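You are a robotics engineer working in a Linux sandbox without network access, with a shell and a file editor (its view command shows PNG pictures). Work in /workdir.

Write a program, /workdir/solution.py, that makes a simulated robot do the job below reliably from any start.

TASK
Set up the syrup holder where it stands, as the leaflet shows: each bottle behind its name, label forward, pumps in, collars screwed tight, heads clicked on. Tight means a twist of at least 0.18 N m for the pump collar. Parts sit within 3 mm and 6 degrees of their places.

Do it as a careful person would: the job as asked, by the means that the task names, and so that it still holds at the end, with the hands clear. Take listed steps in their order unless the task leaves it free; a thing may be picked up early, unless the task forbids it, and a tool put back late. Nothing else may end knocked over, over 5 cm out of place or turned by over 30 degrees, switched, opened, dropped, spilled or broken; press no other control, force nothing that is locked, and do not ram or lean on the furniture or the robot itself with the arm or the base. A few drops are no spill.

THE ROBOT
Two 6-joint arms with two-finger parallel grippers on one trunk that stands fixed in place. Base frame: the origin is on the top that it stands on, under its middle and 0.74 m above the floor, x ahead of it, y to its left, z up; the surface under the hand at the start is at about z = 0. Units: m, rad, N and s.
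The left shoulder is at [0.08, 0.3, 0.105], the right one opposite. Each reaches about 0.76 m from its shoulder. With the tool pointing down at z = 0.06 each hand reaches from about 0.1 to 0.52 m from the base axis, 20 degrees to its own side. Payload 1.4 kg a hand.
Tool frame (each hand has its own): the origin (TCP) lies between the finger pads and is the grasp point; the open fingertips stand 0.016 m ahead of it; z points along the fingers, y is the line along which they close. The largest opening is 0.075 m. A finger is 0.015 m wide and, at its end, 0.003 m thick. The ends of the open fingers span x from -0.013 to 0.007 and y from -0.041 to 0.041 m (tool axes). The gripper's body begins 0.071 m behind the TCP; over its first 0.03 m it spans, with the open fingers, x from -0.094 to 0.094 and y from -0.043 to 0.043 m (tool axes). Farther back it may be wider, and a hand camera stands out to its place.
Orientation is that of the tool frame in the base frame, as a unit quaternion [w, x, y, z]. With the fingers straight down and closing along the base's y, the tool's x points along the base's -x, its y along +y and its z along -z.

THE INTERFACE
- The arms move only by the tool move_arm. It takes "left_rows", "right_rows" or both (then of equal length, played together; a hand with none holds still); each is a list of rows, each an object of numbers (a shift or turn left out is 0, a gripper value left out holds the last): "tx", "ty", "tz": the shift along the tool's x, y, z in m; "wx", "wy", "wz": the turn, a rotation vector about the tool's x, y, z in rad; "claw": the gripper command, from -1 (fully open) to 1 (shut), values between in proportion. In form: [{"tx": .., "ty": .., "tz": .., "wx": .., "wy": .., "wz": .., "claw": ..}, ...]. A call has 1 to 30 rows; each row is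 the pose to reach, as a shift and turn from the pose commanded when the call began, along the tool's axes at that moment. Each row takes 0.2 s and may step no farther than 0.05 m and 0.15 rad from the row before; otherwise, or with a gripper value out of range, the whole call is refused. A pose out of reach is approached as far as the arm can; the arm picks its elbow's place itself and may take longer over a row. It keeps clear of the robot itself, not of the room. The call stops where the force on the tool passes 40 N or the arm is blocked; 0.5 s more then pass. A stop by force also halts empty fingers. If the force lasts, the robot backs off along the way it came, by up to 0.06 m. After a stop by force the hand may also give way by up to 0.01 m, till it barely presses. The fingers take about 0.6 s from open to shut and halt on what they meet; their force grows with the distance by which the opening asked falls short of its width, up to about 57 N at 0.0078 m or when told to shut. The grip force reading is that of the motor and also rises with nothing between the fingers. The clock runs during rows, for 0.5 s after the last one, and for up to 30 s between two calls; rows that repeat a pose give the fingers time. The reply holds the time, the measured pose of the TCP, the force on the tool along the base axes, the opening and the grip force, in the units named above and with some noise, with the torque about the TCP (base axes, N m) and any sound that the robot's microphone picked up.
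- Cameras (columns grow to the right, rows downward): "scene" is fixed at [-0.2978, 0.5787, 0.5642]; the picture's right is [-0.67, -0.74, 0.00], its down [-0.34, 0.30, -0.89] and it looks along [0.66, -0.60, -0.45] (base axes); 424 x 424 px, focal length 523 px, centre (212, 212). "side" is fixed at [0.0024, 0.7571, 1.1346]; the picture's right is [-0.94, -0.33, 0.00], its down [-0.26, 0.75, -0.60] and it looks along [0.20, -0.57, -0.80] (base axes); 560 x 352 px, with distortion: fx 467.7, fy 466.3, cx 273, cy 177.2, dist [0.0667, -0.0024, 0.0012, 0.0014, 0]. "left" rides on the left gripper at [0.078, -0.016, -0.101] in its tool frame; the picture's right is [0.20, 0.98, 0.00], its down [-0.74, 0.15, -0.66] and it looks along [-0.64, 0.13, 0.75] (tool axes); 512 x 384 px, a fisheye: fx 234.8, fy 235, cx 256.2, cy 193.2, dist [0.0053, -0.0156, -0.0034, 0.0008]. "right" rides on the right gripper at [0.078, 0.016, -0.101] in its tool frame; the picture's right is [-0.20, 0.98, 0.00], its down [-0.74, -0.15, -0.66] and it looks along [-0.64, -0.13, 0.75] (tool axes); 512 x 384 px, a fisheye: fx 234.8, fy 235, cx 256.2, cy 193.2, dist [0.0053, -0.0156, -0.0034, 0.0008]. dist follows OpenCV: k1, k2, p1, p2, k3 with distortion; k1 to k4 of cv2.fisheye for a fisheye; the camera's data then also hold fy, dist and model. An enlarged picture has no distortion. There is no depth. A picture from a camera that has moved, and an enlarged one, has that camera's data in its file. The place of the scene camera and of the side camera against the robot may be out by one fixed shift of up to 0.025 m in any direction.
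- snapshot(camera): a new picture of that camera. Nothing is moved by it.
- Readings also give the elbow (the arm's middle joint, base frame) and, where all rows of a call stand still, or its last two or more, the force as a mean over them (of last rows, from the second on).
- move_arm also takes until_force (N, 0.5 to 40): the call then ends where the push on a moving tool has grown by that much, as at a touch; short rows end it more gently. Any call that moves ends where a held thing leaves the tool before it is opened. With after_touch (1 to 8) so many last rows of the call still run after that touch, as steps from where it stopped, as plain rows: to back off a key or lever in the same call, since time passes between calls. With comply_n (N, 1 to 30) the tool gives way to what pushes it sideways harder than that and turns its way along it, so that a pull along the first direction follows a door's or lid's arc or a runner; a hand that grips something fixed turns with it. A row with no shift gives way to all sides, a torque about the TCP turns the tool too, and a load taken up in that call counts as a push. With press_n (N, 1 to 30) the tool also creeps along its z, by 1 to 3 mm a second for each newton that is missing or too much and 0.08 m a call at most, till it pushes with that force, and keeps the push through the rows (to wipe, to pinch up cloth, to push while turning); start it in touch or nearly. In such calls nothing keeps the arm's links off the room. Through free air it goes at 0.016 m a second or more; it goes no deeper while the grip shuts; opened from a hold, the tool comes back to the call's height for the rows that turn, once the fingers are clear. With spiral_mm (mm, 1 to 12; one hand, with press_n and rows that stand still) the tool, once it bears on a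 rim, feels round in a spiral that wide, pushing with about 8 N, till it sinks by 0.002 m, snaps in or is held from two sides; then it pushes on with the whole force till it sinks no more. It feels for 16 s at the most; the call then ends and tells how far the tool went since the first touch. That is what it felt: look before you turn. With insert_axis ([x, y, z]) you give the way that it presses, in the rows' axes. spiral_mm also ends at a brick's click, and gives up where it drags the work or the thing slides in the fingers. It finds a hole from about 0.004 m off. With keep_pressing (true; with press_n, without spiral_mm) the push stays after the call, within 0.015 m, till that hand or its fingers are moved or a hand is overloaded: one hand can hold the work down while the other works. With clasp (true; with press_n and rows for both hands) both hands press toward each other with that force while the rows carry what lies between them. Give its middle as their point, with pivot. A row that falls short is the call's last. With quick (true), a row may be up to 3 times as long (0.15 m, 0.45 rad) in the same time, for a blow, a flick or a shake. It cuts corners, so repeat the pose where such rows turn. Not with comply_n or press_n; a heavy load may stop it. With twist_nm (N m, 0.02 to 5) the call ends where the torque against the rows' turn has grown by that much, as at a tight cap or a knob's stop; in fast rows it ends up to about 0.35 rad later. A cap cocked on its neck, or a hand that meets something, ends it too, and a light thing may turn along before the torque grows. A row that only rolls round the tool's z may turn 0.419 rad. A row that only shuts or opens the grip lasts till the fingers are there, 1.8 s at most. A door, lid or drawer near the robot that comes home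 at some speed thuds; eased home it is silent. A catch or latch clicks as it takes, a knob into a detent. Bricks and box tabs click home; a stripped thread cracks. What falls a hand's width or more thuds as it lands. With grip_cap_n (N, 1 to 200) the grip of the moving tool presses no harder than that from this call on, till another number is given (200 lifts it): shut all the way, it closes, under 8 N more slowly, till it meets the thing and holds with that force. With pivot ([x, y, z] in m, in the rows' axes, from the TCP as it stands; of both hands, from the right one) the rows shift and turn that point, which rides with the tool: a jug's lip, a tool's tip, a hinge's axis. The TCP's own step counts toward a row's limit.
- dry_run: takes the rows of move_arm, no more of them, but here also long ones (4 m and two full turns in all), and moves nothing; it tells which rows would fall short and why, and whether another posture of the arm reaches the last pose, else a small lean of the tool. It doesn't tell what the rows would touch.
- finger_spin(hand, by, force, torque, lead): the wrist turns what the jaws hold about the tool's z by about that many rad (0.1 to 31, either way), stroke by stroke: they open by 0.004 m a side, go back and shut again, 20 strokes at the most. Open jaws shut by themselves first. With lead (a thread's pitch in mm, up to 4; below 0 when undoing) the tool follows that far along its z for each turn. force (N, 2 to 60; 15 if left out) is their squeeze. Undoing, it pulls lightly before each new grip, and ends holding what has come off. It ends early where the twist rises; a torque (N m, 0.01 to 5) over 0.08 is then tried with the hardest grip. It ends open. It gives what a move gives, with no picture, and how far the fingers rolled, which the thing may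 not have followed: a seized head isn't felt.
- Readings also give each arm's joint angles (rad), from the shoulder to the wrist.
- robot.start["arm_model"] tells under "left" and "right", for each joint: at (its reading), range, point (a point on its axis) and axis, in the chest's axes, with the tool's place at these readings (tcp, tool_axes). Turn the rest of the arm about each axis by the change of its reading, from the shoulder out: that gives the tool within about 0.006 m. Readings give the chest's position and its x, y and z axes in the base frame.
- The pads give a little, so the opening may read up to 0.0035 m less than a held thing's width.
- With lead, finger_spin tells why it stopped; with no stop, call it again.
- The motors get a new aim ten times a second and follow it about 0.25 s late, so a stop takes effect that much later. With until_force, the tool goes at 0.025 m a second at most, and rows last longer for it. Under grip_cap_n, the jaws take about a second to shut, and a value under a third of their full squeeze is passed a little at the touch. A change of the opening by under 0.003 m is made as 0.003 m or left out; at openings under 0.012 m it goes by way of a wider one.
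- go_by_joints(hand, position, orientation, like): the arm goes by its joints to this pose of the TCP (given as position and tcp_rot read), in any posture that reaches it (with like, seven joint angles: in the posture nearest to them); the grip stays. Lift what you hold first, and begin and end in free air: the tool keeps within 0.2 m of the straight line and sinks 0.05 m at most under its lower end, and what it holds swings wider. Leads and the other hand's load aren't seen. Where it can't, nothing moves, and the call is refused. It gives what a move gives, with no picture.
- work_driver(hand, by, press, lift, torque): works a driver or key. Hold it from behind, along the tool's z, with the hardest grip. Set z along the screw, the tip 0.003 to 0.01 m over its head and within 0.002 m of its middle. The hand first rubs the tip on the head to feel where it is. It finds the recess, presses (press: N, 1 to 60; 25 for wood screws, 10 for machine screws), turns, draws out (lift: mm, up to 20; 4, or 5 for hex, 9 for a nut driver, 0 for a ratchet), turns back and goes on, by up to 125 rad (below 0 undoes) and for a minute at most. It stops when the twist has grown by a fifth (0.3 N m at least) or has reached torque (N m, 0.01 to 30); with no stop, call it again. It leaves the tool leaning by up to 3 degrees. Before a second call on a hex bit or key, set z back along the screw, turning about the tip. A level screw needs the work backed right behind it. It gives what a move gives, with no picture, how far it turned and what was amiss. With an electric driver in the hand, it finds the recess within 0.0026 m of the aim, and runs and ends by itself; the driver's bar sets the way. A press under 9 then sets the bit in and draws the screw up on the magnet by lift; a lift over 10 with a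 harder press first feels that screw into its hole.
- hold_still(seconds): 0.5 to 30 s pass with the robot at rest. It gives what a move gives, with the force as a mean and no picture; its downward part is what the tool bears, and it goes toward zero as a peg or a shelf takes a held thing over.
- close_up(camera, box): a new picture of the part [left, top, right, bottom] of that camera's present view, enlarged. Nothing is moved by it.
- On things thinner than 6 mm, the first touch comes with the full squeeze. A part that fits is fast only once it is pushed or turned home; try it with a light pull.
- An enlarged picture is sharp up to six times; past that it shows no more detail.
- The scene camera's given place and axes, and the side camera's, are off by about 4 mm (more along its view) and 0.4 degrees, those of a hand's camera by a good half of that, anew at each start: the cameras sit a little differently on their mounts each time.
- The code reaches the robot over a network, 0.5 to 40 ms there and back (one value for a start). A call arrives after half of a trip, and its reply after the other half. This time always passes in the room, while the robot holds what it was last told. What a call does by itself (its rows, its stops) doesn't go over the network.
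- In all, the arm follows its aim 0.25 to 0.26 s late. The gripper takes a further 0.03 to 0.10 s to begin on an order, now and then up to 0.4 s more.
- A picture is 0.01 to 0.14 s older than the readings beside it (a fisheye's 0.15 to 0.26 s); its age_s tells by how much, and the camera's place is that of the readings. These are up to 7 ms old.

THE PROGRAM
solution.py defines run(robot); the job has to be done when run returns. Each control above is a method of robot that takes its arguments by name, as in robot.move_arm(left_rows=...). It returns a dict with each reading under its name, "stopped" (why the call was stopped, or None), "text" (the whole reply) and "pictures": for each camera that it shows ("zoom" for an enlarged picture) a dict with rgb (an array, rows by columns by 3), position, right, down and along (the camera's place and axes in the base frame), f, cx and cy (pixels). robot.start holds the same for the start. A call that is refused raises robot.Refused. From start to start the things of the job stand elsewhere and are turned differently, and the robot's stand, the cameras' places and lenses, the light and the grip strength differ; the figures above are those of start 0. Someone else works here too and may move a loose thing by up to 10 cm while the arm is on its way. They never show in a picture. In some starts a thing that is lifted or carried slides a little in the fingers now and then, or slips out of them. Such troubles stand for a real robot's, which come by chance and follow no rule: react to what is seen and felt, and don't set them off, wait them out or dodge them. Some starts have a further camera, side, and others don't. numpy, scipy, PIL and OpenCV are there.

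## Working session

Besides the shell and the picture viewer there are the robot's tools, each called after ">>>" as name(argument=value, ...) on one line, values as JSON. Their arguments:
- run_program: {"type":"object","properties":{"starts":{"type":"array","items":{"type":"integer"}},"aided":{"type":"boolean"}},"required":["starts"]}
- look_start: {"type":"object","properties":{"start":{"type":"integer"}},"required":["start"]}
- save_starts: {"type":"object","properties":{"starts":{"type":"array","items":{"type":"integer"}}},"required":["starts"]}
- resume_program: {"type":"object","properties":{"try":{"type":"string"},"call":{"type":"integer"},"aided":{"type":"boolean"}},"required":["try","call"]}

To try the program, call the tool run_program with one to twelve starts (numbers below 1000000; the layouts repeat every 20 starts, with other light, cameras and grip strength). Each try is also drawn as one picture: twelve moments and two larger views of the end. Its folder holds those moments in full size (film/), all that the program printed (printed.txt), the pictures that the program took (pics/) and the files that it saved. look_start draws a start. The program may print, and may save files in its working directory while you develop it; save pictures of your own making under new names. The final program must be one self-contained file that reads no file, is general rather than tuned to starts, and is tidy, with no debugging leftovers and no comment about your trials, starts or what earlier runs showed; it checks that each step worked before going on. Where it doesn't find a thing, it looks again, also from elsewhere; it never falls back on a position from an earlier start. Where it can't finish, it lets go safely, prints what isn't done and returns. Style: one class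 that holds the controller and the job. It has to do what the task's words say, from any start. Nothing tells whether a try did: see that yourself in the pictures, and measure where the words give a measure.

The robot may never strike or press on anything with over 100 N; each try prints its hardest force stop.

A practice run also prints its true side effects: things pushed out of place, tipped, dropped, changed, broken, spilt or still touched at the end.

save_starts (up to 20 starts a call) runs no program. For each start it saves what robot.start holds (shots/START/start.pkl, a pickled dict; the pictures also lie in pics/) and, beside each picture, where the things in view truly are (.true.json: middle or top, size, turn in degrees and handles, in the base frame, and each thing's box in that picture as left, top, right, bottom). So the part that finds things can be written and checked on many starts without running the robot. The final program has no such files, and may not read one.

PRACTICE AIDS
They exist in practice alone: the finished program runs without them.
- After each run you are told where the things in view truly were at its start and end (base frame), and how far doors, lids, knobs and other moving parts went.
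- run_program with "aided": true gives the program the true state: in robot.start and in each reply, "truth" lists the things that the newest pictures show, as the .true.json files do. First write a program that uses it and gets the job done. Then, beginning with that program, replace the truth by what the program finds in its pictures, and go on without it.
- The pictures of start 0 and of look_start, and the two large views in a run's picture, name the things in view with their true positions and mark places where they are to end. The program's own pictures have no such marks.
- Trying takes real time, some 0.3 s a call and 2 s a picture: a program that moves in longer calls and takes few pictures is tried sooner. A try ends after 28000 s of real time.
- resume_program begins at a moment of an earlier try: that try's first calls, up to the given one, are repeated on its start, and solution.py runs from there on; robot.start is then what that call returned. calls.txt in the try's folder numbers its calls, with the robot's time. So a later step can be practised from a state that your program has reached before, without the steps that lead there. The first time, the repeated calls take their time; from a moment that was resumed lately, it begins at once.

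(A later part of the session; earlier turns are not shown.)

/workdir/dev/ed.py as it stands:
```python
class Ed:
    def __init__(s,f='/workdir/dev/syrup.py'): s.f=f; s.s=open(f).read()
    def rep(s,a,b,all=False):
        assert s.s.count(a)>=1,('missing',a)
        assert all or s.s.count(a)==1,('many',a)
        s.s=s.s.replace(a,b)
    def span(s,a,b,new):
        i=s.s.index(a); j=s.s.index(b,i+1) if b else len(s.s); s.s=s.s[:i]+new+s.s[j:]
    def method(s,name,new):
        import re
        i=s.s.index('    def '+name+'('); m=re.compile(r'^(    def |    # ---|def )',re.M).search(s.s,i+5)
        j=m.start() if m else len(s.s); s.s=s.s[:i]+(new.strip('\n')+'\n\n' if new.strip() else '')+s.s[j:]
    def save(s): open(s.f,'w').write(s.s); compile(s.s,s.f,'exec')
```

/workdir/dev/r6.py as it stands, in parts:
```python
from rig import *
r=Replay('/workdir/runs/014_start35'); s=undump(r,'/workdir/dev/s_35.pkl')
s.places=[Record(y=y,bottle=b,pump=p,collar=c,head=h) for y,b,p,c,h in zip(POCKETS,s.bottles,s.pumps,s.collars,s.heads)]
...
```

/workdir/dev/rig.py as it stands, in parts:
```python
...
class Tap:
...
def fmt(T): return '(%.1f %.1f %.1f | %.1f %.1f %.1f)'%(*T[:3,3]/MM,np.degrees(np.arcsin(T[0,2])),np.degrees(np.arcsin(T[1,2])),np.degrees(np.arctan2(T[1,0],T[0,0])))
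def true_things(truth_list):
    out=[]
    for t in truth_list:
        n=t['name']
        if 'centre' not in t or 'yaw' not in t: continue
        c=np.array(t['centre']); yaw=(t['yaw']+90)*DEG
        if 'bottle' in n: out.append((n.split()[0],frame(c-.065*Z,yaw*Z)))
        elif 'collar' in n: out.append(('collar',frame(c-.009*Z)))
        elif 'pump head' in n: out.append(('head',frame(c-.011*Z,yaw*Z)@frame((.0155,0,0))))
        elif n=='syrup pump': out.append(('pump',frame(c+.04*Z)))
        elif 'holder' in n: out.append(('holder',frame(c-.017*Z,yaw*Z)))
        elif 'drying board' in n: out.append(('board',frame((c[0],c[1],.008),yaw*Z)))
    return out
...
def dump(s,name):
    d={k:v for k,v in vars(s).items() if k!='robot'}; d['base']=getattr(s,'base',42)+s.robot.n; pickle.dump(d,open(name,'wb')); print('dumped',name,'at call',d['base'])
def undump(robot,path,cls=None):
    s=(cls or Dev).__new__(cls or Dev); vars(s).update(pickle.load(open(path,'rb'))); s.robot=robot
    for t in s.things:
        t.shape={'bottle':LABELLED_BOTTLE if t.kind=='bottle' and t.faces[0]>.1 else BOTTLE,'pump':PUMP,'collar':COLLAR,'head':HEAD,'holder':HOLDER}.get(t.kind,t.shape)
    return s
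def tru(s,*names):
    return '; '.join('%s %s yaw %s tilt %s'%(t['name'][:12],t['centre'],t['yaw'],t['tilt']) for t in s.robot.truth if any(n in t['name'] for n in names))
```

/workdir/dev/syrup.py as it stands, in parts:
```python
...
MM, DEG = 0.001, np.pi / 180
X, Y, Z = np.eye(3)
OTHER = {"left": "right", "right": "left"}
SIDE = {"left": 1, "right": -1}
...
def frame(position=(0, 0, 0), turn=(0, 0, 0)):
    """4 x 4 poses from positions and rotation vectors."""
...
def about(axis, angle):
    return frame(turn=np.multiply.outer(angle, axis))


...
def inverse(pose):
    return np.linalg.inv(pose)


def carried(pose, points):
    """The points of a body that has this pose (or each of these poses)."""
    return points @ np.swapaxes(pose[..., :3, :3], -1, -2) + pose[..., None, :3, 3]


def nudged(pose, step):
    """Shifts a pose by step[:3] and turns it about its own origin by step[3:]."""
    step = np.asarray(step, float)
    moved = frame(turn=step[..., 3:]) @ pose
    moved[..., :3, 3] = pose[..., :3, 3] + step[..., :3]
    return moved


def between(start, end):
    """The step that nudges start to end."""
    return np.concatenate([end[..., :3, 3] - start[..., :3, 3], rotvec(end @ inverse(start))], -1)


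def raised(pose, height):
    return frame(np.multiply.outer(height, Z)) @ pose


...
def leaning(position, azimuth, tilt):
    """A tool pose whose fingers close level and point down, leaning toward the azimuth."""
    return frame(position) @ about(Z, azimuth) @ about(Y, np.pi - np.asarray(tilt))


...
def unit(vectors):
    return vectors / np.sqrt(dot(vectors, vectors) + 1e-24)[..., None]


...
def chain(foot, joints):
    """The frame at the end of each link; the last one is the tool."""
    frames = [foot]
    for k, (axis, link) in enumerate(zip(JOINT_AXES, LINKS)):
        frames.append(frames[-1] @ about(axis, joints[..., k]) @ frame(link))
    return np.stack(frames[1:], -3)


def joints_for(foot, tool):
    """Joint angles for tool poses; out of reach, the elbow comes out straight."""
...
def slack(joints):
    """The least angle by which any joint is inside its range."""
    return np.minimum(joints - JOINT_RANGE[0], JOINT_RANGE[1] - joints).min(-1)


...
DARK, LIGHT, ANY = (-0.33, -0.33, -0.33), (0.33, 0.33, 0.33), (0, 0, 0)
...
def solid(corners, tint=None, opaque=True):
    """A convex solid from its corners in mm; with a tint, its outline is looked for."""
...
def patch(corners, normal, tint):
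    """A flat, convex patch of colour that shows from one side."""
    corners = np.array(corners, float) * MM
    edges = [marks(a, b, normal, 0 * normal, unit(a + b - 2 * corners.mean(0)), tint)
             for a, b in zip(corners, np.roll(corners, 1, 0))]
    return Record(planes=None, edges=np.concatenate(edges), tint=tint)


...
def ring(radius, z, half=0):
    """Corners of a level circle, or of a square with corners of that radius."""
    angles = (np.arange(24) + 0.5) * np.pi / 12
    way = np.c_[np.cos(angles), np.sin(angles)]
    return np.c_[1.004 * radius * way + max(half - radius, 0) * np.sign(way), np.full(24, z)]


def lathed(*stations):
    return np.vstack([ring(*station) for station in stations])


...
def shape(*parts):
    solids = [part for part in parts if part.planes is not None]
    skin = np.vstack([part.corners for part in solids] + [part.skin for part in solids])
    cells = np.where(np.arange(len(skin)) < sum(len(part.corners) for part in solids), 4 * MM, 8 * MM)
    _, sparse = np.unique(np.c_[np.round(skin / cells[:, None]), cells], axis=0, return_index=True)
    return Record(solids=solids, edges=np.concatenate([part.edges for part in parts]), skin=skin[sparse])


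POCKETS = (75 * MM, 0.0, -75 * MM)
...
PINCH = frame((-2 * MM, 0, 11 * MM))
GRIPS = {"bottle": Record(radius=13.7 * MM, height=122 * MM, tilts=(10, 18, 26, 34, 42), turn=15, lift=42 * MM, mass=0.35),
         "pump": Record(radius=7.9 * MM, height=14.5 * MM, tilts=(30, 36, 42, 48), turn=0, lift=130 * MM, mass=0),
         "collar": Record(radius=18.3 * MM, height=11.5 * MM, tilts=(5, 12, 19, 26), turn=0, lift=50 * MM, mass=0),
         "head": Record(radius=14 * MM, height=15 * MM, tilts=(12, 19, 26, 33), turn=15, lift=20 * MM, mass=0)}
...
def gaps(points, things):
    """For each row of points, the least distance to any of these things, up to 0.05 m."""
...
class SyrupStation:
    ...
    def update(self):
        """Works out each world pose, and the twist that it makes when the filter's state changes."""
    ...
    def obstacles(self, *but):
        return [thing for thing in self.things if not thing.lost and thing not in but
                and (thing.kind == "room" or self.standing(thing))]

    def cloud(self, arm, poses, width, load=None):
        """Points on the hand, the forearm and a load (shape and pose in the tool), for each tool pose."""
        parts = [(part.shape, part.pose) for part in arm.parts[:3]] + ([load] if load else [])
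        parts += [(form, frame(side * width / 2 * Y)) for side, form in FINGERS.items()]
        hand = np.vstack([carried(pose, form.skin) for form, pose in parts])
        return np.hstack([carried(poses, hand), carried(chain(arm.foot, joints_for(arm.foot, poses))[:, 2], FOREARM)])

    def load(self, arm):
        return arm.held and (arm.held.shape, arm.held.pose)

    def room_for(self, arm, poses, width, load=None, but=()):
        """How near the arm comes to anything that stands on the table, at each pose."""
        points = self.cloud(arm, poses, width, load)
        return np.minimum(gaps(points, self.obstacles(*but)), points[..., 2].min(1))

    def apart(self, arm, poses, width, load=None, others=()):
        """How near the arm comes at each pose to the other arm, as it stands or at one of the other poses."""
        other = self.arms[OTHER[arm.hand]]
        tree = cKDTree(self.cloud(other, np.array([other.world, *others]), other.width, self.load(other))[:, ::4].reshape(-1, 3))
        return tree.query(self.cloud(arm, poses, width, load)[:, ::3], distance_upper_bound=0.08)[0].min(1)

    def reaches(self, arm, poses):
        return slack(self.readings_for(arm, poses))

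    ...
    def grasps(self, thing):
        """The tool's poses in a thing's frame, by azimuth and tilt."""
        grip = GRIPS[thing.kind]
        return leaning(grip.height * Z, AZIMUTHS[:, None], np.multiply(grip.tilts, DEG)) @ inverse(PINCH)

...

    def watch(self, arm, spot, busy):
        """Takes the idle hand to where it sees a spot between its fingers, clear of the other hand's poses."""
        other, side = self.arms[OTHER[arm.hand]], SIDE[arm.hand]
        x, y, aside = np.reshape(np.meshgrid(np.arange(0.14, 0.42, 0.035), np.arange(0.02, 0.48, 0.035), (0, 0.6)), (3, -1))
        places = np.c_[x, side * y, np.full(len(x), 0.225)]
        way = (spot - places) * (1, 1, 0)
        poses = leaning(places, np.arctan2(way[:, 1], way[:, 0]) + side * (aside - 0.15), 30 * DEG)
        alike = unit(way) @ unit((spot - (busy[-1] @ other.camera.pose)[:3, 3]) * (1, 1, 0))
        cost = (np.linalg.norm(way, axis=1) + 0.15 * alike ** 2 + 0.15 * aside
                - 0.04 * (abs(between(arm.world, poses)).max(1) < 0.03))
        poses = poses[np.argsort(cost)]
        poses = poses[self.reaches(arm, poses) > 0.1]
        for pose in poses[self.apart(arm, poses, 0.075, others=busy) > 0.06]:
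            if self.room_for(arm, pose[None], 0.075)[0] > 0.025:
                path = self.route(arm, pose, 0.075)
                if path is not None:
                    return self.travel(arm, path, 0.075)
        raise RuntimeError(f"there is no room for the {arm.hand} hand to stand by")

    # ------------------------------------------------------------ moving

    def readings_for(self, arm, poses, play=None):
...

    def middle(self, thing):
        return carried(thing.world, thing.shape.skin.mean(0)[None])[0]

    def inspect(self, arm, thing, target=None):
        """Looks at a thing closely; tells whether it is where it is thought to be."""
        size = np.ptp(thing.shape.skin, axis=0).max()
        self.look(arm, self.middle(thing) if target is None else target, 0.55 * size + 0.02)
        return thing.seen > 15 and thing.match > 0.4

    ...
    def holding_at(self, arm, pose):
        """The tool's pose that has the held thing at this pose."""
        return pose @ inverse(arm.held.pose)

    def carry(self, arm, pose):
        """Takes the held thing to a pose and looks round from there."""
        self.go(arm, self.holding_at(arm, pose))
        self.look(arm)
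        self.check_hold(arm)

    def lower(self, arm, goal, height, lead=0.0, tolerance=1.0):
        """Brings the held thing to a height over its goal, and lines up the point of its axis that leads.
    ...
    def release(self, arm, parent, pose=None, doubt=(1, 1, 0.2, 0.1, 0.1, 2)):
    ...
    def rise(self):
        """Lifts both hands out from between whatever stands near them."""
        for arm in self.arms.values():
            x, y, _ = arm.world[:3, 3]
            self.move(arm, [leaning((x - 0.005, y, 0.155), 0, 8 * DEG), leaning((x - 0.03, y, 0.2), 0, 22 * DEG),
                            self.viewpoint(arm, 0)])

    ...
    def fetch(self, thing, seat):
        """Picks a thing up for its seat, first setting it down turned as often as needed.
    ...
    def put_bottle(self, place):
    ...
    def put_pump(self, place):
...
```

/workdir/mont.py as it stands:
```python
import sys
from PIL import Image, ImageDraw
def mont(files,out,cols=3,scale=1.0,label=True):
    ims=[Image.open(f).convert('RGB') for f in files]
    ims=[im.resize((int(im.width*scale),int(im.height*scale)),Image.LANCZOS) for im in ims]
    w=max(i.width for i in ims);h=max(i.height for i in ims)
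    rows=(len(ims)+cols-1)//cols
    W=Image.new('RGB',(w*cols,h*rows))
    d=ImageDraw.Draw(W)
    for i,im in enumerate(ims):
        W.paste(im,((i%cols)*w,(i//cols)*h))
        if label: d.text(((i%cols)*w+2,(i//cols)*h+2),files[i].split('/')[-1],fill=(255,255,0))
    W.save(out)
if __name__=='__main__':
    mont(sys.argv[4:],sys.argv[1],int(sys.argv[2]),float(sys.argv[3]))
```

```bash
cd /workdir/dev; cat > dry.py <<'EOF'
"""Kinematic dry run of the job's planning on a layout: perfect arms, perfect sight."""
from rig import *
import json,glob
class Dry(SyrupStation):
    def __init__(s,n):
        st=pickle.load(open('/workdir/shots/%d/start.pkl'%n,'rb')); super().__init__(Record(start=st,n=0)); s.out=[]
        T=[]
        for f in glob.glob('/workdir/shots/%d/pics/*.true.json'%n):
            j=json.load(open(f)); j=j if isinstance(j,list) else next(v for v in j.values() if isinstance(v,list))
            for x in true_things(j):
                if not any(x[0]==y[0] and np.allclose(x[1],y[1],atol=2e-3) for y in T): T.append(x)
        g=lambda k:[p for m,p in T if m==k]
        s.board.pose=g('board')[0]; B=inverse(s.board.pose); s.holder.pose=B@g('holder')[0]
        for b in s.bottles: b.pose=B@g(b.name)[0]; b.faces[0]=1
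        for c,p in zip(s.collars,g('collar')): c.pose=B@p
        for c,p in zip(s.heads,g('head')): c.pose=B@p
        s.missing=(3-len(g('collar')),3-len(g('head')))
        for t in s.things: t.lost=False
        s.names=np.eye(3); s.update(); s.least=1; s.reply={'stopped':None}; s.moves=0
    def move(s,arm,poses,claw=None,speed=.15,**k):
        poses=np.array(poses); sl=s.reaches(arm,poses).min(); s.moves+=1
        if sl<0.02: s.out.append('SLACK%.2f'%sl)
        arm.joints=joints_for(arm.foot,poses[-1]); arm.read=poses[-1]
        if claw is not None: arm.width=claw
        s.update(); return True
    def grip(s,arm,width,**k):
        arm.width=width or 2*GRIPS[s.target.kind].radius-1*MM; s.update()
    def look(s,arm,target=None,radius=0):
        for t in s.things: t.seen,t.match=99,.9
        return Record(good=True)
    def pick(s,thing,plan):
        s.target=thing; t=plan.goal@plan.grasp
        s.out.append('%s:%s%d/%d'%(thing.name[:3],plan.arm.hand[0],np.degrees(np.arctan2(t[1,2],t[0,2])),round(np.degrees(np.arccos(-t[2,2]))))); super().pick(thing,plan)
def places(s): s.places=[Record(y=y,bottle=b,pump=p,collar=c,head=h) for y,b,p,c,h in zip(POCKETS,s.bottles,s.pumps,s.collars,s.heads)]
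if __name__=='__main__':
    for n in eval(sys.argv[1]):
        s=Dry(n); t=time.time()
        try:
            s.rise(); places(s)
            for step in sys.argv[2].split(','):
                for p in s.places: getattr(s,step)(p)
        except RuntimeError as x: s.out.append('FAIL '+str(x)); dump(s,'/tmp/f%d.pkl'%n)
        print(n,s.missing if any(s.missing) else '','%.0fs'%(time.time()-t),*s.out,flush=True)
EOF
export OMP_NUM_THREADS=1 OPENBLAS_NUM_THREADS=1; python dry.py "[15]" put_bottle,put_pump; cat > r7.py <<'EOF'
from dry import *
s=undump(None,'/tmp/f15.pkl'); arm=s.arms['right']; o=s.arms['left']
print(fmt(arm.world),fmt(o.world))
EOF
python r7.py
```

```text
dumped /tmp/f15.pkl at call 42
15  8s van:l-40/26 car:l-40/26 min:l-120/42 FAIL the left hand found no free way
(175.0 -195.0 225.0 | 13.5 26.2 -117.9) (428.7 184.9 185.8 | 23.7 32.3 -127.0)
```

```bash
cd /workdir/dev; python - <<'EOF'
from ed import Ed
e=Ed()
e.method("route",'''
    def route(self, arm, goal, width):
        """Poses to a goal that keep clear of everything, or None. A held thing stays upright."""
        ends, load = np.array([arm.world, goal]), self.load(arm)

        def room(poses):
            return np.minimum(self.room_for(arm, poses, width, load), self.apart(arm, poses, width, load) - 0.02)

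        def tour(stops, counts):
            joints = joints_for(arm.foot, stops)
            path = chain(arm.foot, np.vstack([*map(np.linspace, joints, joints[1:], counts)]))[:, -1]
            if load:
                turn = path @ inverse(goal)
                path = about(Z, np.arctan2(turn[:, 1, 0] - turn[:, 0, 1], turn[:, 0, 0] + turn[:, 1, 1])) @ goal
                path[:, :3, 3] = np.vstack([*map(np.linspace, stops[:, :3, 3], stops[1:, :3, 3], counts)])
            return path

        direct, end_room = tour(ends, [11]), room(ends)
        for margin, attempt in itertools.product((0.02, 0.014, 0.008), range(40)):
            picks = ([], [0, 10], [0], [10])[attempt] if attempt < 4 else sorted(self.random.integers(0, 11, attempt % 2 + 1))
            wander = self.random.standard_normal((len(picks), 6)) * (0.05, 0.05, 0.025, 0, 0, 0.3) * (attempt > 3)
            stops = raised(nudged(direct[picks], wander), 0.015 if load else 0.05)
            if not load and attempt % 4 > 1:
                stops = stops @ about(Y, -0.3)
            if slack(joints_for(arm.foot, stops)).min(initial=1) < 0.1:
                continue
            stops = np.array([arm.world, *stops, goal])
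            path = tour(stops, np.int32(abs(np.diff(joints_for(arm.foot, stops), axis=0)).max(1) / 0.04 + 3))[1:]
            travel = np.linalg.norm(between(ends[:, None], path) * (1, 1, 1, 0.1, 0.1, 0.1), axis=-1)
            needed = np.minimum(margin, (end_room[:, None] - 2 * MM + 0.15 * travel).min(0))
            if self.reaches(arm, path).min() > min(0.02, self.reaches(arm, ends).min() - 0.01) and all(
                    (room(path[k::4]) > needed[k::4]).all() for k in range(min(4, len(path)))):
                return path
        return None
''')
e.save()
EOF
export OMP_NUM_THREADS=1 OPENBLAS_NUM_THREADS=1; python dry.py "[15]" put_bottle,put_pump; python dry.py "[0,1]" put_bottle,put_pump
```

```text
15  13s van:l-40/26 car:l-40/26 min:l-120/42 pum:l-40/48 pum:r49/36 pum:r39/36
0  21s van:l-70/42 van:l-50/26 car:l9/42 min:l-40/26 pum:l0/48 pum:l-20/48 pum:r59/36
dumped /tmp/f1.pkl at call 42
1  19s van:l-40/26 car:l-80/34 min:l39/34 min:l-19/34 pum:l-60/42 pum:r40/42 FAIL there is no room for the left hand to stand by
```

```bash
cd /workdir/dev; export OMP_NUM_THREADS=1 OPENBLAS_NUM_THREADS=1; cat > r7.py <<'EOF'
from dry import *
s=undump(None,'/tmp/f1.pkl',Dry); s.robot=Record(n=0); arm=s.arms['left']; o=s.arms['right']
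print(fmt(arm.world),fmt(o.world), 'apart now',s.apart(arm,arm.world[None],.075),'room',s.room_for(arm,arm.world[None],.075))
R=s.route; cnt=[0]
def route(a,g,w):
    p=R(a,g,w); cnt[0]+=1
    if cnt[0]<4: print('route',a.hand,fmt(g),p is not None)
    return p
s.route=route
try: s.put_pump(s.places[2])
except RuntimeError: traceback.print_exc(limit=-3)
print(cnt)
EOF
python r7.py
```

```text
(247.2 155.8 196.1 | 19.5 -35.4 120.0) (397.7 -99.9 185.1 | 30.8 25.5 -140.0) apart now [inf] room [0.0329]
route right (400.8 -162.3 188.6 | 26.8 22.2 -140.0) True
route left (140.0 125.0 225.0 | 15.0 -25.3 121.2) True
route right (258.8 -30.2 303.2 | 26.8 22.2 -140.0) True
[3]
```

```bash
cd /workdir/dev; export OMP_NUM_THREADS=1 OPENBLAS_NUM_THREADS=1; sed -i 's/places\[2\]/places[1]/' r7.py; python r7.py; cat >> r7.py <<'EOF'
g=leaning((.14,.2,.225),-1,30*DEG); path=nudged(arm.world,np.outer(np.linspace(0,1,9),between(arm.world,g)))
print(s.reaches(arm,path)); pts=s.cloud(arm,path,.075)
for t in s.obstacles():
    g=gaps(pts,[t])
    if g.min()<.025: print(t.name,(g/MM).round())
EOF
python r7.py | tail -5
```

```text
(247.2 155.8 196.1 | 19.5 -35.4 120.0) (397.7 -99.9 185.1 | 30.8 25.5 -140.0) apart now [inf] room [0.0329]
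route right (397.7 -99.9 185.1 | 30.8 25.5 -140.0) True
[1]
(247.2 155.8 196.1 | 19.5 -35.4 120.0) (397.7 -99.9 185.1 | 30.8 25.5 -140.0) apart now [inf] room [0.0329]
route right (397.7 -99.9 185.1 | 30.8 25.5 -140.0) True
[1]
[0.1989 0.1695 0.1423 0.1171 0.0941 0.0735 0.0553 0.0399 0.0277]Traceback (most recent call last):
  File "/workdir/dev/dry.py", line 33, in pick
    s.out.append('%s:%s%d/%d'%(thing.name[:3],plan.arm.hand[0],np.degrees(np.arctan2(t[1,2],t[0,2])),round(np.degrees(np.arccos(-t[2,2]))))); super().pick(thing,plan)
                                                                                                                                              ~~~~~~~~~~~~^^^^^^^^^^^^
  File "/workdir/dev/syrup.py", line 983, in pick
    self.watch(self.arms[OTHER[arm.hand]], plan.goal[:3, 3], [*raised(ends, grip.lift), *ends])
    ~~~~~~~~~~^^^^^^^^^^^^^^^^^^^^^^^^^^^^^^^^^^^^^^^^^^^^^^^^^^^^^^^^^^^^^^^^^^^^^^^^^^^^^^^^^
  File "/workdir/dev/syrup.py", line 892, in watch
    raise RuntimeError(f"there is no room for the {arm.hand} hand to stand by")
RuntimeError: there is no room for the left hand to stand by
Traceback (most recent call last):
  File "/workdir/dev/dry.py", line 33, in pick
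    s.out.append('%s:%s%d/%d'%(thing.name[:3],plan.arm.hand[0],np.degrees(np.arctan2(t[1,2],t[0,2])),round(np.degrees(np.arccos(-t[2,2]))))); super().pick(thing,plan)
                                                                                                                                              ~~~~~~~~~~~~^^^^^^^^^^^^
  File "/workdir/dev/syrup.py", line 983, in pick
    self.watch(self.arms[OTHER[arm.hand]], plan.goal[:3, 3], [*raised(ends, grip.lift), *ends])
    ~~~~~~~~~~^^^^^^^^^^^^^^^^^^^^^^^^^^^^^^^^^^^^^^^^^^^^^^^^^^^^^^^^^^^^^^^^^^^^^^^^^^^^^^^^^
  File "/workdir/dev/syrup.py", line 892, in watch
    raise RuntimeError(f"there is no room for the {arm.hand} hand to stand by")
RuntimeError: there is no room for the left hand to stand by
```

```bash
cd /workdir/dev; python - <<'EOF'
from ed import Ed
e=Ed()
e.method("watch",'''
    def watch(self, arm, spot, busy):
        """Takes the idle hand to where it sees a spot past its fingertips, clear of the other hand's poses."""
        x, y, z, azimuth, tilt = self.random.uniform((0.12, 0, 0.17, -1.7, 0.3), (0.42, 0.45, 0.28, 0.3, 0.9), (3000, 5)).T
        poses = np.array([arm.world, *leaning(np.c_[x, SIDE[arm.hand] * y, z], SIDE[arm.hand] * azimuth, tilt)])
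        eyes, ahead = np.swapaxes(carried(poses, np.array([arm.camera.pose[:3, 3], 0.03 * Z])), 0, 1)
        other_eye = (busy[-1] @ self.arms[OTHER[arm.hand]].camera.pose)[:3, 3]
        cost = (np.linalg.norm(spot - eyes, axis=1) + 0.12 * (unit(spot - eyes) @ unit(spot - other_eye)) ** 2
                + 0.25 * np.linalg.norm(unit(spot - eyes) - unit(ahead - eyes), axis=1))
        cost[0] -= 0.05
        poses = poses[np.argsort(cost)]
        for few in np.array_split(poses[self.reaches(arm, poses) > 0.08], 40):
            few = few[self.apart(arm, few, 0.075, others=busy) > 0.06]
            for pose in few[self.room_for(arm, few, 0.075) > 0.025] if len(few) else []:
                if np.array_equal(pose, arm.world) and arm.width > 0.07:
                    return
                path = self.route(arm, pose, 0.075)
                if path is not None:
                    return self.travel(arm, path, 0.075)
        raise RuntimeError(f"there is no room for the {arm.hand} hand to stand by")
''')
e.rep("""        self.watch(self.arms[OTHER[arm.hand]], plan.goal[:3, 3], [*raised(ends, grip.lift), *ends])
""","""        self.watch(self.arms[OTHER[arm.hand]], self.middle(thing, plan.goal) + grip.lift / 2 * Z,
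                   [*raised(ends, grip.lift), *ends])
""")
e.rep("""    def middle(self, thing):
        return carried(thing.world, thing.shape.skin.mean(0)[None])[0]""","""    def middle(self, thing, pose=None):
        skin = thing.shape.skin
        return carried(thing.world if pose is None else pose, (skin.min(0) + skin.max(0))[None] / 2)[0]""")
e.save()
EOF
export OMP_NUM_THREADS=1 OPENBLAS_NUM_THREADS=1; (python dry.py "range(0,10)" put_bottle,put_pump > /tmp/o1 2>&1 & python dry.py "range(10,20)" put_bottle,put_pump > /tmp/o2 2>&1; wait); cat /tmp/o1 /tmp/o2
```

```text
0  24s van:l-70/42 van:l-50/26 car:l9/42 min:l-40/26 pum:l0/48 pum:l-20/48 pum:r59/36
1  26s van:l-40/26 car:l-80/34 min:l39/34 min:l-19/34 pum:l-60/42 pum:r40/42 pum:r40/36
2  18s van:l-40/26 car:l-40/26 min:l-40/26 pum:l-40/48 pum:r49/36 pum:r39/36
dumped /tmp/f3.pkl at call 42
3  13s van:l-40/26 car:l-50/34 min:l-40/26 FAIL the left hand found no free way
4  11s van:l-40/26 car:l-19/34 min:l-120/42 pum:l-40/48 pum:r49/36 pum:r39/36
5  16s van:l0/42 car:l-40/26 min:l-40/26 pum:l-40/48 pum:r49/36 pum:r39/36
6  16s van:l-40/26 car:r119/34 min:l-40/26 pum:l-40/48 pum:r49/36 pum:r39/36
7  19s van:l-40/26 car:l-40/26 min:l-40/26 pum:l-40/48 pum:r49/36 pum:r39/36
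dumped /tmp/f8.pkl at call 42
8  27s van:l-19/34 car:l10/42 car:l-10/34 min:l-40/26 FAIL the left hand found no free way
9  26s van:l-30/26 car:l-40/26 min:l30/42 min:r100/42 pum:l-80/48 pum:r59/36 pum:r49/36
10  12s van:l20/34 car:l-40/26 min:l-40/26 pum:l-60/42 pum:r40/42 pum:r40/36
11  19s van:l-40/26 car:l-40/26 min:l-40/26 pum:l-40/48 pum:r49/36 pum:r39/36
12  14s van:l-40/26 car:l-40/26 min:l-40/34 pum:l-40/48 pum:r49/36 pum:r39/36
13  15s van:l-40/26 car:l-40/26 min:l-90/34 pum:l-40/48 pum:r49/36 pum:r39/36
14  13s van:l-40/26 car:l9/42 min:l-40/26 pum:l-40/48 pum:r49/36 pum:r39/36
15  16s van:l-40/26 car:l-40/26 min:l-120/42 pum:l-40/48 pum:r49/36 pum:r39/36
16  15s van:l-40/26 car:l-40/26 min:l-40/26 pum:l-40/48 pum:r49/36 pum:r39/36
17  14s van:l-40/26 car:r109/34 min:l-40/26 pum:l-40/48 pum:r49/36 pum:r39/36
18  19s van:l-40/26 car:l-40/26 min:l-40/26 pum:l-40/48 pum:r49/36 pum:r39/36
19  14s van:l-40/26 car:l-40/26 min:l-90/34 pum:l-40/48 pum:r49/36 pum:r39/36
```

```bash
cd /workdir/dev; export OMP_NUM_THREADS=1 OPENBLAS_NUM_THREADS=1; cat > r7.py <<'EOF'
from dry import *
for n in (3,8):
    s=undump(None,'/tmp/f%d.pkl'%n,Dry); s.robot=Record(n=0); arm=s.arms['left']; o=s.arms['right']
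    print(fmt(arm.world),fmt(o.world),arm.held and fmt(arm.held.world))
    g=s.holding_at(arm,raised(s.holder.world@frame((0,POCKETS[2],POCKET_FLOOR)),.048))
    path=nudged(arm.world,np.outer(np.linspace(0,1,9),between(arm.world,g)))
    print(s.reaches(arm,path)); pts=s.cloud(arm,path,arm.width,s.load(arm))
    for t in s.obstacles():
        g=gaps(pts,[t])
        if g.min()<.025: print(t.name,fmt(t.world),(g/MM).round())
EOF
python r7.py
```

```text
(433.7 215.0 188.0 | 16.7 -19.3 131.0) (213.9 -274.1 173.2 | 20.2 31.6 -123.4) (438.0 210.0 57.0 | 0.0 -0.0 -9.0)
[0.3035 0.3522 0.3866 0.4078 0.4158 0.4103 0.39   0.3524 0.2927]
holder (265.0 0.0 8.0 | 0.0 0.0 0.0) [50. 50. 50. 46. 25. 19. 20. 21. 22.]
vanilla (265.0 75.0 16.0 | 0.0 0.0 0.0) [50. 50. 50. 50. 34. 16. 28. 50. 50.]
caramel (265.0 0.0 16.0 | 0.0 0.0 0.0) [ 50.  50.  50.  50.  44.  14.  -8. -11.  25.]
(414.9 194.3 188.0 | 19.6 -16.4 140.0) (223.3 -234.1 205.2 | 16.3 39.2 -113.9) (420.0 190.0 57.0 | -0.0 0.0 -0.0)
[0.382  0.404  0.4174 0.4222 0.4185 0.4054 0.3817 0.3452 0.2915]
holder (265.0 0.0 8.0 | 0.0 0.0 0.0) [50. 50. 50. 37. 20. 19. 20. 21. 22.]
vanilla (265.0 75.0 16.0 | 0.0 0.0 0.0) [50. 50. 50. 45. 26. 11. 34. 50. 50.]
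caramel (265.0 0.0 16.0 | 0.0 0.0 0.0) [ 50.  50.  50.  50.  31.   8. -11.  -8.  25.]
```

```bash
cd /workdir/dev; python - <<'EOF'
from ed import Ed
e=Ed()
e.span("        direct, end_room = tour(ends","    def grasps(",'''        def margin(path, least):
            """The room that a path keeps; close to its ends it only has to gain on the room there."""
            travel = np.linalg.norm(between(ends[:, None], path) * (1, 1, 1, 0.1, 0.1, 0.1), axis=-1)
            enough, kept = (end_room[:, None] - 2 * MM + 0.15 * travel).min(0), 0.05
            for k in range(min(4, len(path))):
                if kept > least:
                    found = room(path[k::4])
                    kept = found[found < enough[k::4]].min(initial=kept)
            return kept

        direct, end_room, best = tour(ends, [11]), room(ends), Record(margin=-1, stops=[], path=None)
        for attempt in range(200):
            picks = ([], [0, 10], [0], [10])[attempt] if attempt < 4 else sorted(self.random.integers(0, 11, attempt % 2 + 1))
            stops, wander = raised(direct[picks], 0.015 if load else 0.05), float(attempt > 3)
            if not load and attempt % 4 > 1:
                stops = stops @ about(Y, -0.3)
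            if attempt > 20 and attempt % 3 and len(best.stops):
                stops, wander = best.stops, 0.3
            stops = nudged(stops, wander * self.random.standard_normal((len(stops), 6)) * (0.05, 0.05, 0.025, 0, 0, 0.3))
            if slack(joints_for(arm.foot, stops)).min(initial=1) < 0.1:
                continue
            corners = np.array([arm.world, *stops, goal])
            path = tour(corners, np.int32(abs(np.diff(joints_for(arm.foot, corners), axis=0)).max(1) / 0.04 + 3))[1:]
            if self.reaches(arm, path).min() > min(0.02, self.reaches(arm, ends).min() - 0.01):
                best = max(best, Record(margin=margin(path, best.margin), stops=stops, path=path), key=lambda way: way.margin)
            if best.margin > 0.02 - 0.07 * MM * attempt:
                return best.path
        return None

''')
e.save()
EOF
export OMP_NUM_THREADS=1 OPENBLAS_NUM_THREADS=1; (python dry.py "[3,1]" put_bottle,put_pump > /tmp/o1 2>&1 & python dry.py "[8,15]" put_bottle,put_pump > /tmp/o2 2>&1; wait); cat /tmp/o1 /tmp/o2
cat > ../solution.py <<'EOF'
import sys; sys.path.insert(0,'/workdir/dev')
from rig import *
def run(robot):
    r=Tap(robot); s=undump(r,'/workdir/dev/s_35.pkl'); s.keep=s.loud=True
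    try:
        s.places=[Record(y=y,bottle=b,pump=p,collar=c,head=h) for y,b,p,c,h in zip(POCKETS,s.bottles,s.pumps,s.collars,s.heads)]
        for p in s.places[::-1]:
            s.focus=[p.bottle]; print('== bottle',s.put_bottle(p),r.n,tru(s,p.bottle.name))
        dump(s,'/workdir/dev/b_35.pkl')
        for p in s.places:
            s.focus=[p.bottle,p.pump]; print('== pump',s.put_pump(p),r.n,tru(s,'syrup pump'))
        dump(s,'/workdir/dev/p_35.pkl')
    except Exception: traceback.print_exc(limit=-3); dump(s,'/tmp/fail.pkl')
    finally: r.save()
EOF
```

```text
3  14s van:l-40/26 car:l-50/34 min:l-40/26 pum:l-40/48 pum:r49/36 pum:r39/36
1  22s van:l-40/26 car:l-80/34 min:l39/34 min:l-19/34 pum:l-60/42 pum:r40/42 pum:r40/36
8  30s van:l-19/34 car:l10/42 car:l-10/34 min:l-40/26 pum:l-40/48 pum:r49/36 pum:r39/36
15  17s van:l-40/26 car:l-40/26 min:l-120/42 pum:l-40/48 pum:r49/36 pum:r39/36
```

>>> resume_program(try="runs/010_start35", call=42, aided=true)

```text
start 35: the program ran to its end; ended at 370 s after 202 calls; force stops 0; side effects: none; picture: runs/017_start35/film.png
truly, at the start (base frame, m): vanilla syrup bottle middle [0.42, 0.102, 0.073], turned -90.0 degrees; syrup pump middle [0.425, -0.062, 0.094], turned -90.0 degrees; caramel syrup bottle middle [0.42, 0.014, 0.073], turned -90.0 degrees; syrup pump middle [0.425, -0.127, 0.094], turned -90.0 degrees; mint syrup bottle middle [0.434, 0.192, 0.073], turned 83.0 degrees; syrup pump middle [0.425, -0.192, 0.094], turned -90.0 degrees; pump collar middle [0.223, 0.185, 0.017], turned 90.0 degrees; pump head middle [0.22, -0.186, 0.019], turned 0.0 degrees; pump collar middle [0.291, 0.185, 0.017], turned 90.0 degrees; pump head middle [0.282, -0.186, 0.019], turned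 0.0 degrees; pump collar middle [0.353, 0.185, 0.017], turned 90.0 degrees; pump head middle [0.344, -0.186, 0.019], turned 0.0 degrees; syrup leaflet middle [0.551, -0.466, 0.133], turned -88.0 degrees; small drying board middle [0.335, 0.0, 0.067], turned -90.0 degrees; syrup holder middle [0.265, 0.0, 0.025], turned -90.0 degrees; yellow bar cloth middle [0.321, 0.699, 0.023], its own corners [[0.331, 0.802, 0.012], [0.331, 0.694, 0.005], [0.335, 0.575, 0.038], [0.234, 0.734, 0.005]], 33% lying open
truly, at the end (base frame, m): vanilla syrup bottle middle [0.265, 0.074, 0.081], turned -90.0 degrees; syrup pump middle [0.265, 0.073, 0.106], turned -81.0 degrees; caramel syrup bottle middle [0.266, -0.001, 0.081], turned -90.0 degrees; syrup pump middle [0.265, -0.001, 0.106], turned -50.0 degrees; mint syrup bottle middle [0.265, -0.076, 0.081], turned -91.0 degrees; syrup pump middle [0.266, -0.075, 0.106], turned -39.0 degrees; pump collar middle [0.223, 0.185, 0.017], turned 90.0 degrees; pump head middle [0.22, -0.186, 0.019], turned 0.0 degrees; pump collar middle [0.291, 0.185, 0.017], turned 90.0 degrees; pump head middle [0.282, -0.186, 0.019], turned 0.0 degrees; pump collar middle [0.353, 0.185, 0.017], turned 90.0 degrees; pump head middle [0.344, -0.186, 0.019], turned 0.0 degrees; syrup holder middle [0.265, 0.0, 0.025], turned -90.0 degrees; small drying board middle [0.335, 0.0, 0.067], turned -90.0 degrees
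ok 176 r W ok pum 136:0.65 min 29:0.52 held(261.0 -71.0 281.7 | -0.9 1.5 51.1)
  look 177 r Z ok pum 115:0.82 min 52:0.69 held(261.1 -70.5 281.4 | -0.9 1.6 51.2)
  move 178 r by [-1.3 -1.6 -6.5] 1° off [-0.5 -0.3 -0.3] [ 0.1 -0.2 -0. ] F [2. 1. 1.] w 14.6
  look 179 r Z ok pum 116:0.83 min 56:0.66 held(259.6 -72.1 274.5 | -1.3 1.1 51.3)
  look 180 l Z ok pum 122:0.66 min 64:0.69 held(258.8 -72.4 275.3 | -1.4 1.1 50.9)
  move 181 r by [  1.9  -0.6 -24.1] 1° off [ 0.4  0.5 -1.6] [-0.2 -0.1 -0. ] F [1. 1. 2.] w 14.6
  look 182 r Z ok pum 114:0.77 min 82:0.85 held(261.7 -72.8 249.5 | -1.1 -0.1 50.3)
  look 183 l Z ok pum 117:0.72 min 97:0.74 held(261.5 -72.9 249.7 | -1.0 0.1 50.3)
  move 184 r by [ -0.7  -0.3 -51.9] 1° off [ 0.9 -1.   1.7] [ 0.2 -0.1 -0.2] F [-1.  2.  2.] w 14.6
  look 185 r Z ok pum 93:0.68 min 121:0.79 held(261.7 -74.0 199.3 | -0.7 -0.3 50.5)
  look 186 l Z ok pum 90:0.74 min 122:0.81 held(262.0 -73.9 199.3 | -0.5 -0.0 50.4)
  move 187 r by [-1.   0.8 -1.5] 0° off [-0.2 -0.5 -0.2] [-0.  -0.2 -0.1] F [ 2. -0.  1.] w 14.6
  look 188 r Z ok pum 93:0.67 min 122:0.75 held(261.4 -74.0 197.4 | -0.6 -0.1 50.4)
  look 189 l Z ok pum 88:0.77 min 122:0.78 held(261.5 -74.1 197.5 | -0.5 0.0 50.2)
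  move 190 r by [-0.5  1.1  0.3] 1° off [-0.5 -0.2 -0.7] [0.  0.3 0.3] F [-2. -1. -1.] w 14.6
  look 191 r Z ok pum 93:0.72 min 122:0.77 held(259.6 -72.8 197.1 | -0.2 -0.3 51.0)
  look 192 l Z ok pum 86:0.83 min 122:0.80 held(259.7 -72.8 197.2 | -0.0 -0.1 50.9)
  move 193 r by [  1.3  -0.1 -37.4] 0° off [0.5 1.7 0.7] [ 0.1 -0.1  0.2] F [2. 1. 2.] w 14.6
  look 194 r Z ok pum 81:0.65 min 123:0.87 held(262.0 -71.5 160.5 | -0.6 -0.1 50.8)
  look 195 l Z ok pum 70:0.57 min 117:0.79 held(262.0 -71.6 160.7 | -0.7 -0.3 50.7)
  move 196 r by [-0.8 -1.2 -0.8] 0° off [-1.2 -0.3 -0.1] [-0.3 -0.  -0. ] F [ 1. -0.  0.] w 14.6
  look 197 r Z ok pum 79:0.66 min 123:0.85 held(260.0 -73.5 159.3 | 0.1 0.7 50.5)
  look 198 l Z ok pum 70:0.66 min 117:0.78 held(260.2 -73.4 159.4 | 0.0 0.4 50.5)
  move 199 r by [  0.7   0.4 -14.5] 1° off [0.3 0.5 1.3] [ 0.3  0.  -0. ] F [1. 2. 2.] w 14.6
  move 201 r by [-15.1 -19.3  31.6] 0° off [ 0.6  0.8 -1.1] [ 0.1 -0.1 -0.2] F [ 0.  1. -0.] w 31.5
  look 202 r Z ok pum 110:0.75 min 123:0.85
== pump True 202 syrup pump [0.265, 0.073, 0.106] yaw -81.0 tilt 0; syrup pump [0.265, -0.001, 0.106] yaw -50.0 tilt 0; syrup pump [0.266, -0.075, 0.106] yaw -39.0 tilt 0
dumped /workdir/dev/p_35.pkl at call 244
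calls 202 real time 341, in calls 267
```

```bash
cd /workdir; python mont.py pics/m.png 2 0.8 runs/017_start35/v179.jpg runs/017_start35/v180.jpg runs/017_start35/v198.jpg runs/017_start35/v202.jpg; grep -c "" runs/017_start35/printed.txt; grep "==\|dumped" runs/017_start35/printed.txt | cut -c1-100
```

```text
197
== bottle True 48 mint syrup b [0.265, -0.076, 0.081] yaw -91.0 tilt 0
== bottle True 72 caramel syru [0.266, -0.001, 0.081] yaw -90.0 tilt 0
== bottle True 99 vanilla syru [0.265, 0.074, 0.081] yaw -90.0 tilt 0
dumped /workdir/dev/b_35.pkl at call 141
== pump True 128 syrup pump [0.265, 0.073, 0.106] yaw -81.0 tilt 0; syrup pump [0.425, -0.127, 0.094
== pump True 161 syrup pump [0.265, 0.073, 0.106] yaw -81.0 tilt 0; syrup pump [0.265, -0.001, 0.106
== pump True 202 syrup pump [0.265, 0.073, 0.106] yaw -81.0 tilt 0; syrup pump [0.265, -0.001, 0.106
dumped /workdir/dev/p_35.pkl at call 244
```

View /workdir/pics/m.png

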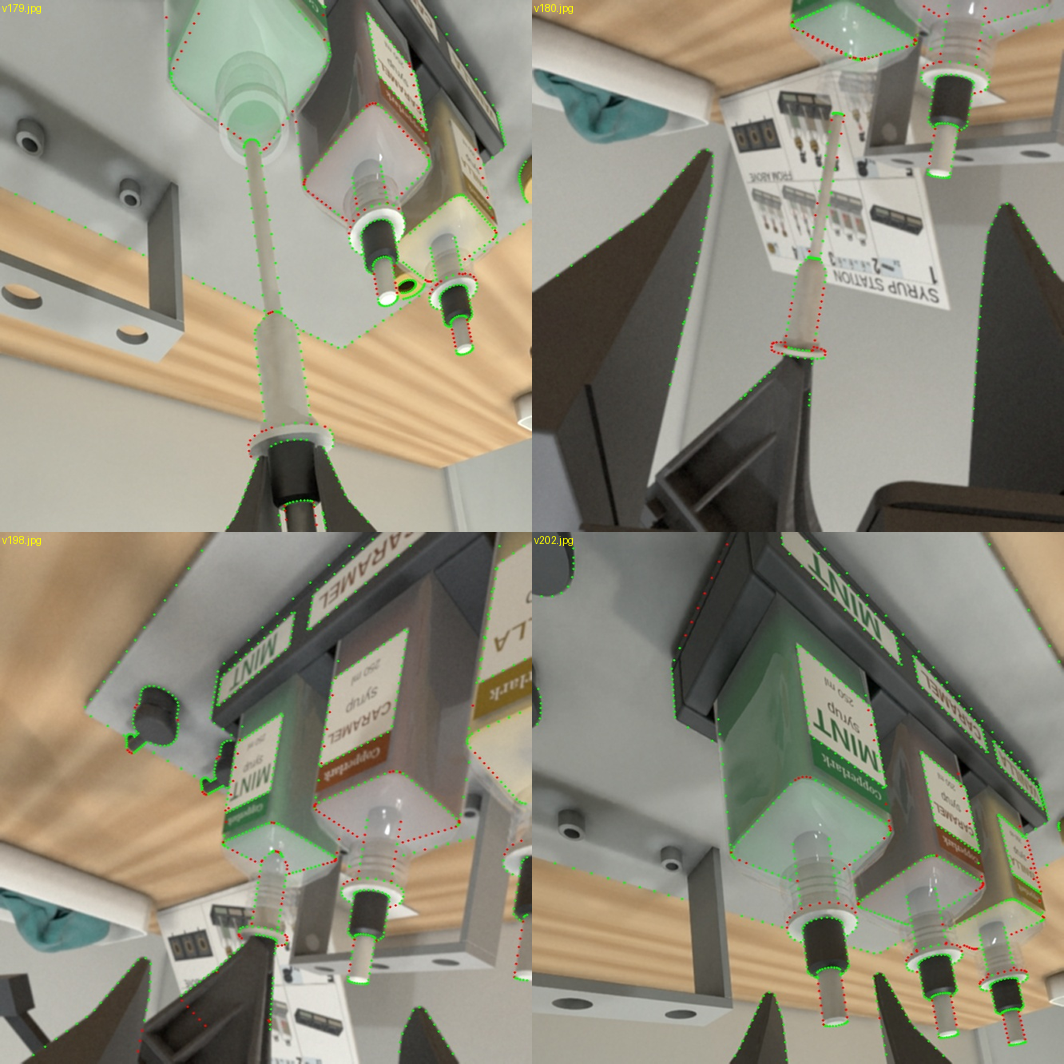

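```bash
cd /workdir/dev; python - <<'EOF'
from ed import Ed
e=Ed()
e.rep("solid(lathed((13.6, 0), (13.6, 2.7)), LIGHT)","solid(lathed((13.6, 0), (13.6, 2.7)), ANY)")
e.rep("solid(lathed((4.5, 21), (4.5, 41)), LIGHT))","solid(lathed((4.5, 21), (4.5, 41)), ANY), patch(ring(4.2, 41.1), Z, LIGHT))")
e.save()
EOF
export OMP_NUM_THREADS=1 OPENBLAS_NUM_THREADS=1; cat > r7.py <<'EOF'
from dry import *
s=undump(None,'/workdir/dev/p_35.pkl'); c=s.collars[0]
az=np.arange(-180,180,10)
for p in s.places:
  for arm in s.arms.values():
    for t in (0,6,12,19,26):
        T=frame((p.bottle.world@frame(.12*Z))[:3,3])@leaning(.0115*Z,az*DEG,t*DEG)@inverse(PINCH)
        r=s.reaches(arm,T); room=s.room_for(arm,T,.046,but=(p.bottle,))
        if (r>.05).any(): print(p.bottle.name[:3],arm.hand[0],'%2d'%t,''.join(' ' if a<.03 else 'x' if b<.004 else str(min(9,int(a/.04))) for a,b in zip(r,room)))
print('        ',''.join('|' if a%90==0 else ' ' for a in az))
EOF
python r7.py
```

```text
van l  0  13333xx3222x2222333333333          
van l  6   2233x4455555555554443321          
van l 12   11234567788888876654321           
van l 19     23568999999999876431            
van l 26     1358999999999998642             
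van r 12                       01111         
van r 19                    245677766431     
van r 26                   35899999999741    
car l  0  22211xx          111222x           
car l  6  01122223333333333322211x           
car l 12    12344566777766554321             
car l 19     235789999999987532              
car l 26     147999999999999641              
car r  6                   011111x11111x     
car r 12                 1223445555543321    
car r 19                 1356789999886532    
car r 26                 2479999999999752    
min l 12        12233333221                  
min l 19      135678999876430                
min l 26      368999999999852                
min r  0            1111111110000xx1111x1111 
min r  6             011222333333x33332x111  
min r 12               1234556666666543321   
min r 19               124578999999876532    
min r 26                25799999999998641    
         |        |        |        |        
```

```bash
cd /workdir; cat > solution.py <<'EOF'
import sys; sys.path.insert(0,'/workdir/dev')
from rig import *
def run(robot):
    r=Tap(robot); s=undump(r,'/workdir/dev/p_35.pkl'); s.keep=s.loud=True
    try:
        p=s.places[0]; c=p.collar; s.focus=[c,p.pump,p.bottle]
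        def tr():
            s.look(other,carried(p.bottle.world,.14*Z[None])[0],.05)
            T=[t for t in r.truth if 'centre' in t and abs(t['centre'][0]-.265)<.02 and abs(t['centre'][1]-.075)<.02]
            print('   ',' '.join('%s %s %s %s'%(t['name'][-6:],np.round(np.array(t['centre'])/MM).astype(int).tolist(),t['yaw'],t['tilt']) for t in T),'T',s.reply[arm.hand+'_torque'])
        arm,seat=s.fetch(c,lambda: p.bottle.world@frame(.117*Z)); other=s.arms[OTHER[arm.hand]]
        s.carry(arm,raised(seat(),.066)); s.lower(arm,seat,.05,0,1.5*MM); s.lower(arm,seat,.026,0,1*MM); tr()
        s.loud=False
        for h in (.014,.008,.002,-.002):
            s.move(arm,[s.holding_at(arm,raised(seat(),h))],speed=.03); tr(); print(h,fmt(inverse(seat())@c.world),s.reply[arm.hand+'_contact_force'])
        s.release(arm,p.bottle,inverse(p.bottle.world)@c.world,(1,1,3,2,2,0)); tr(); s.inspect(arm,c); print(fmt(inverse(seat())@c.world),c.match)
        dump(s,'/workdir/dev/c_35.pkl')
    except Exception: traceback.print_exc(limit=-3); dump(s,'/tmp/fail.pkl')
    finally: r.save()
EOF
```

```text
(no output)
```

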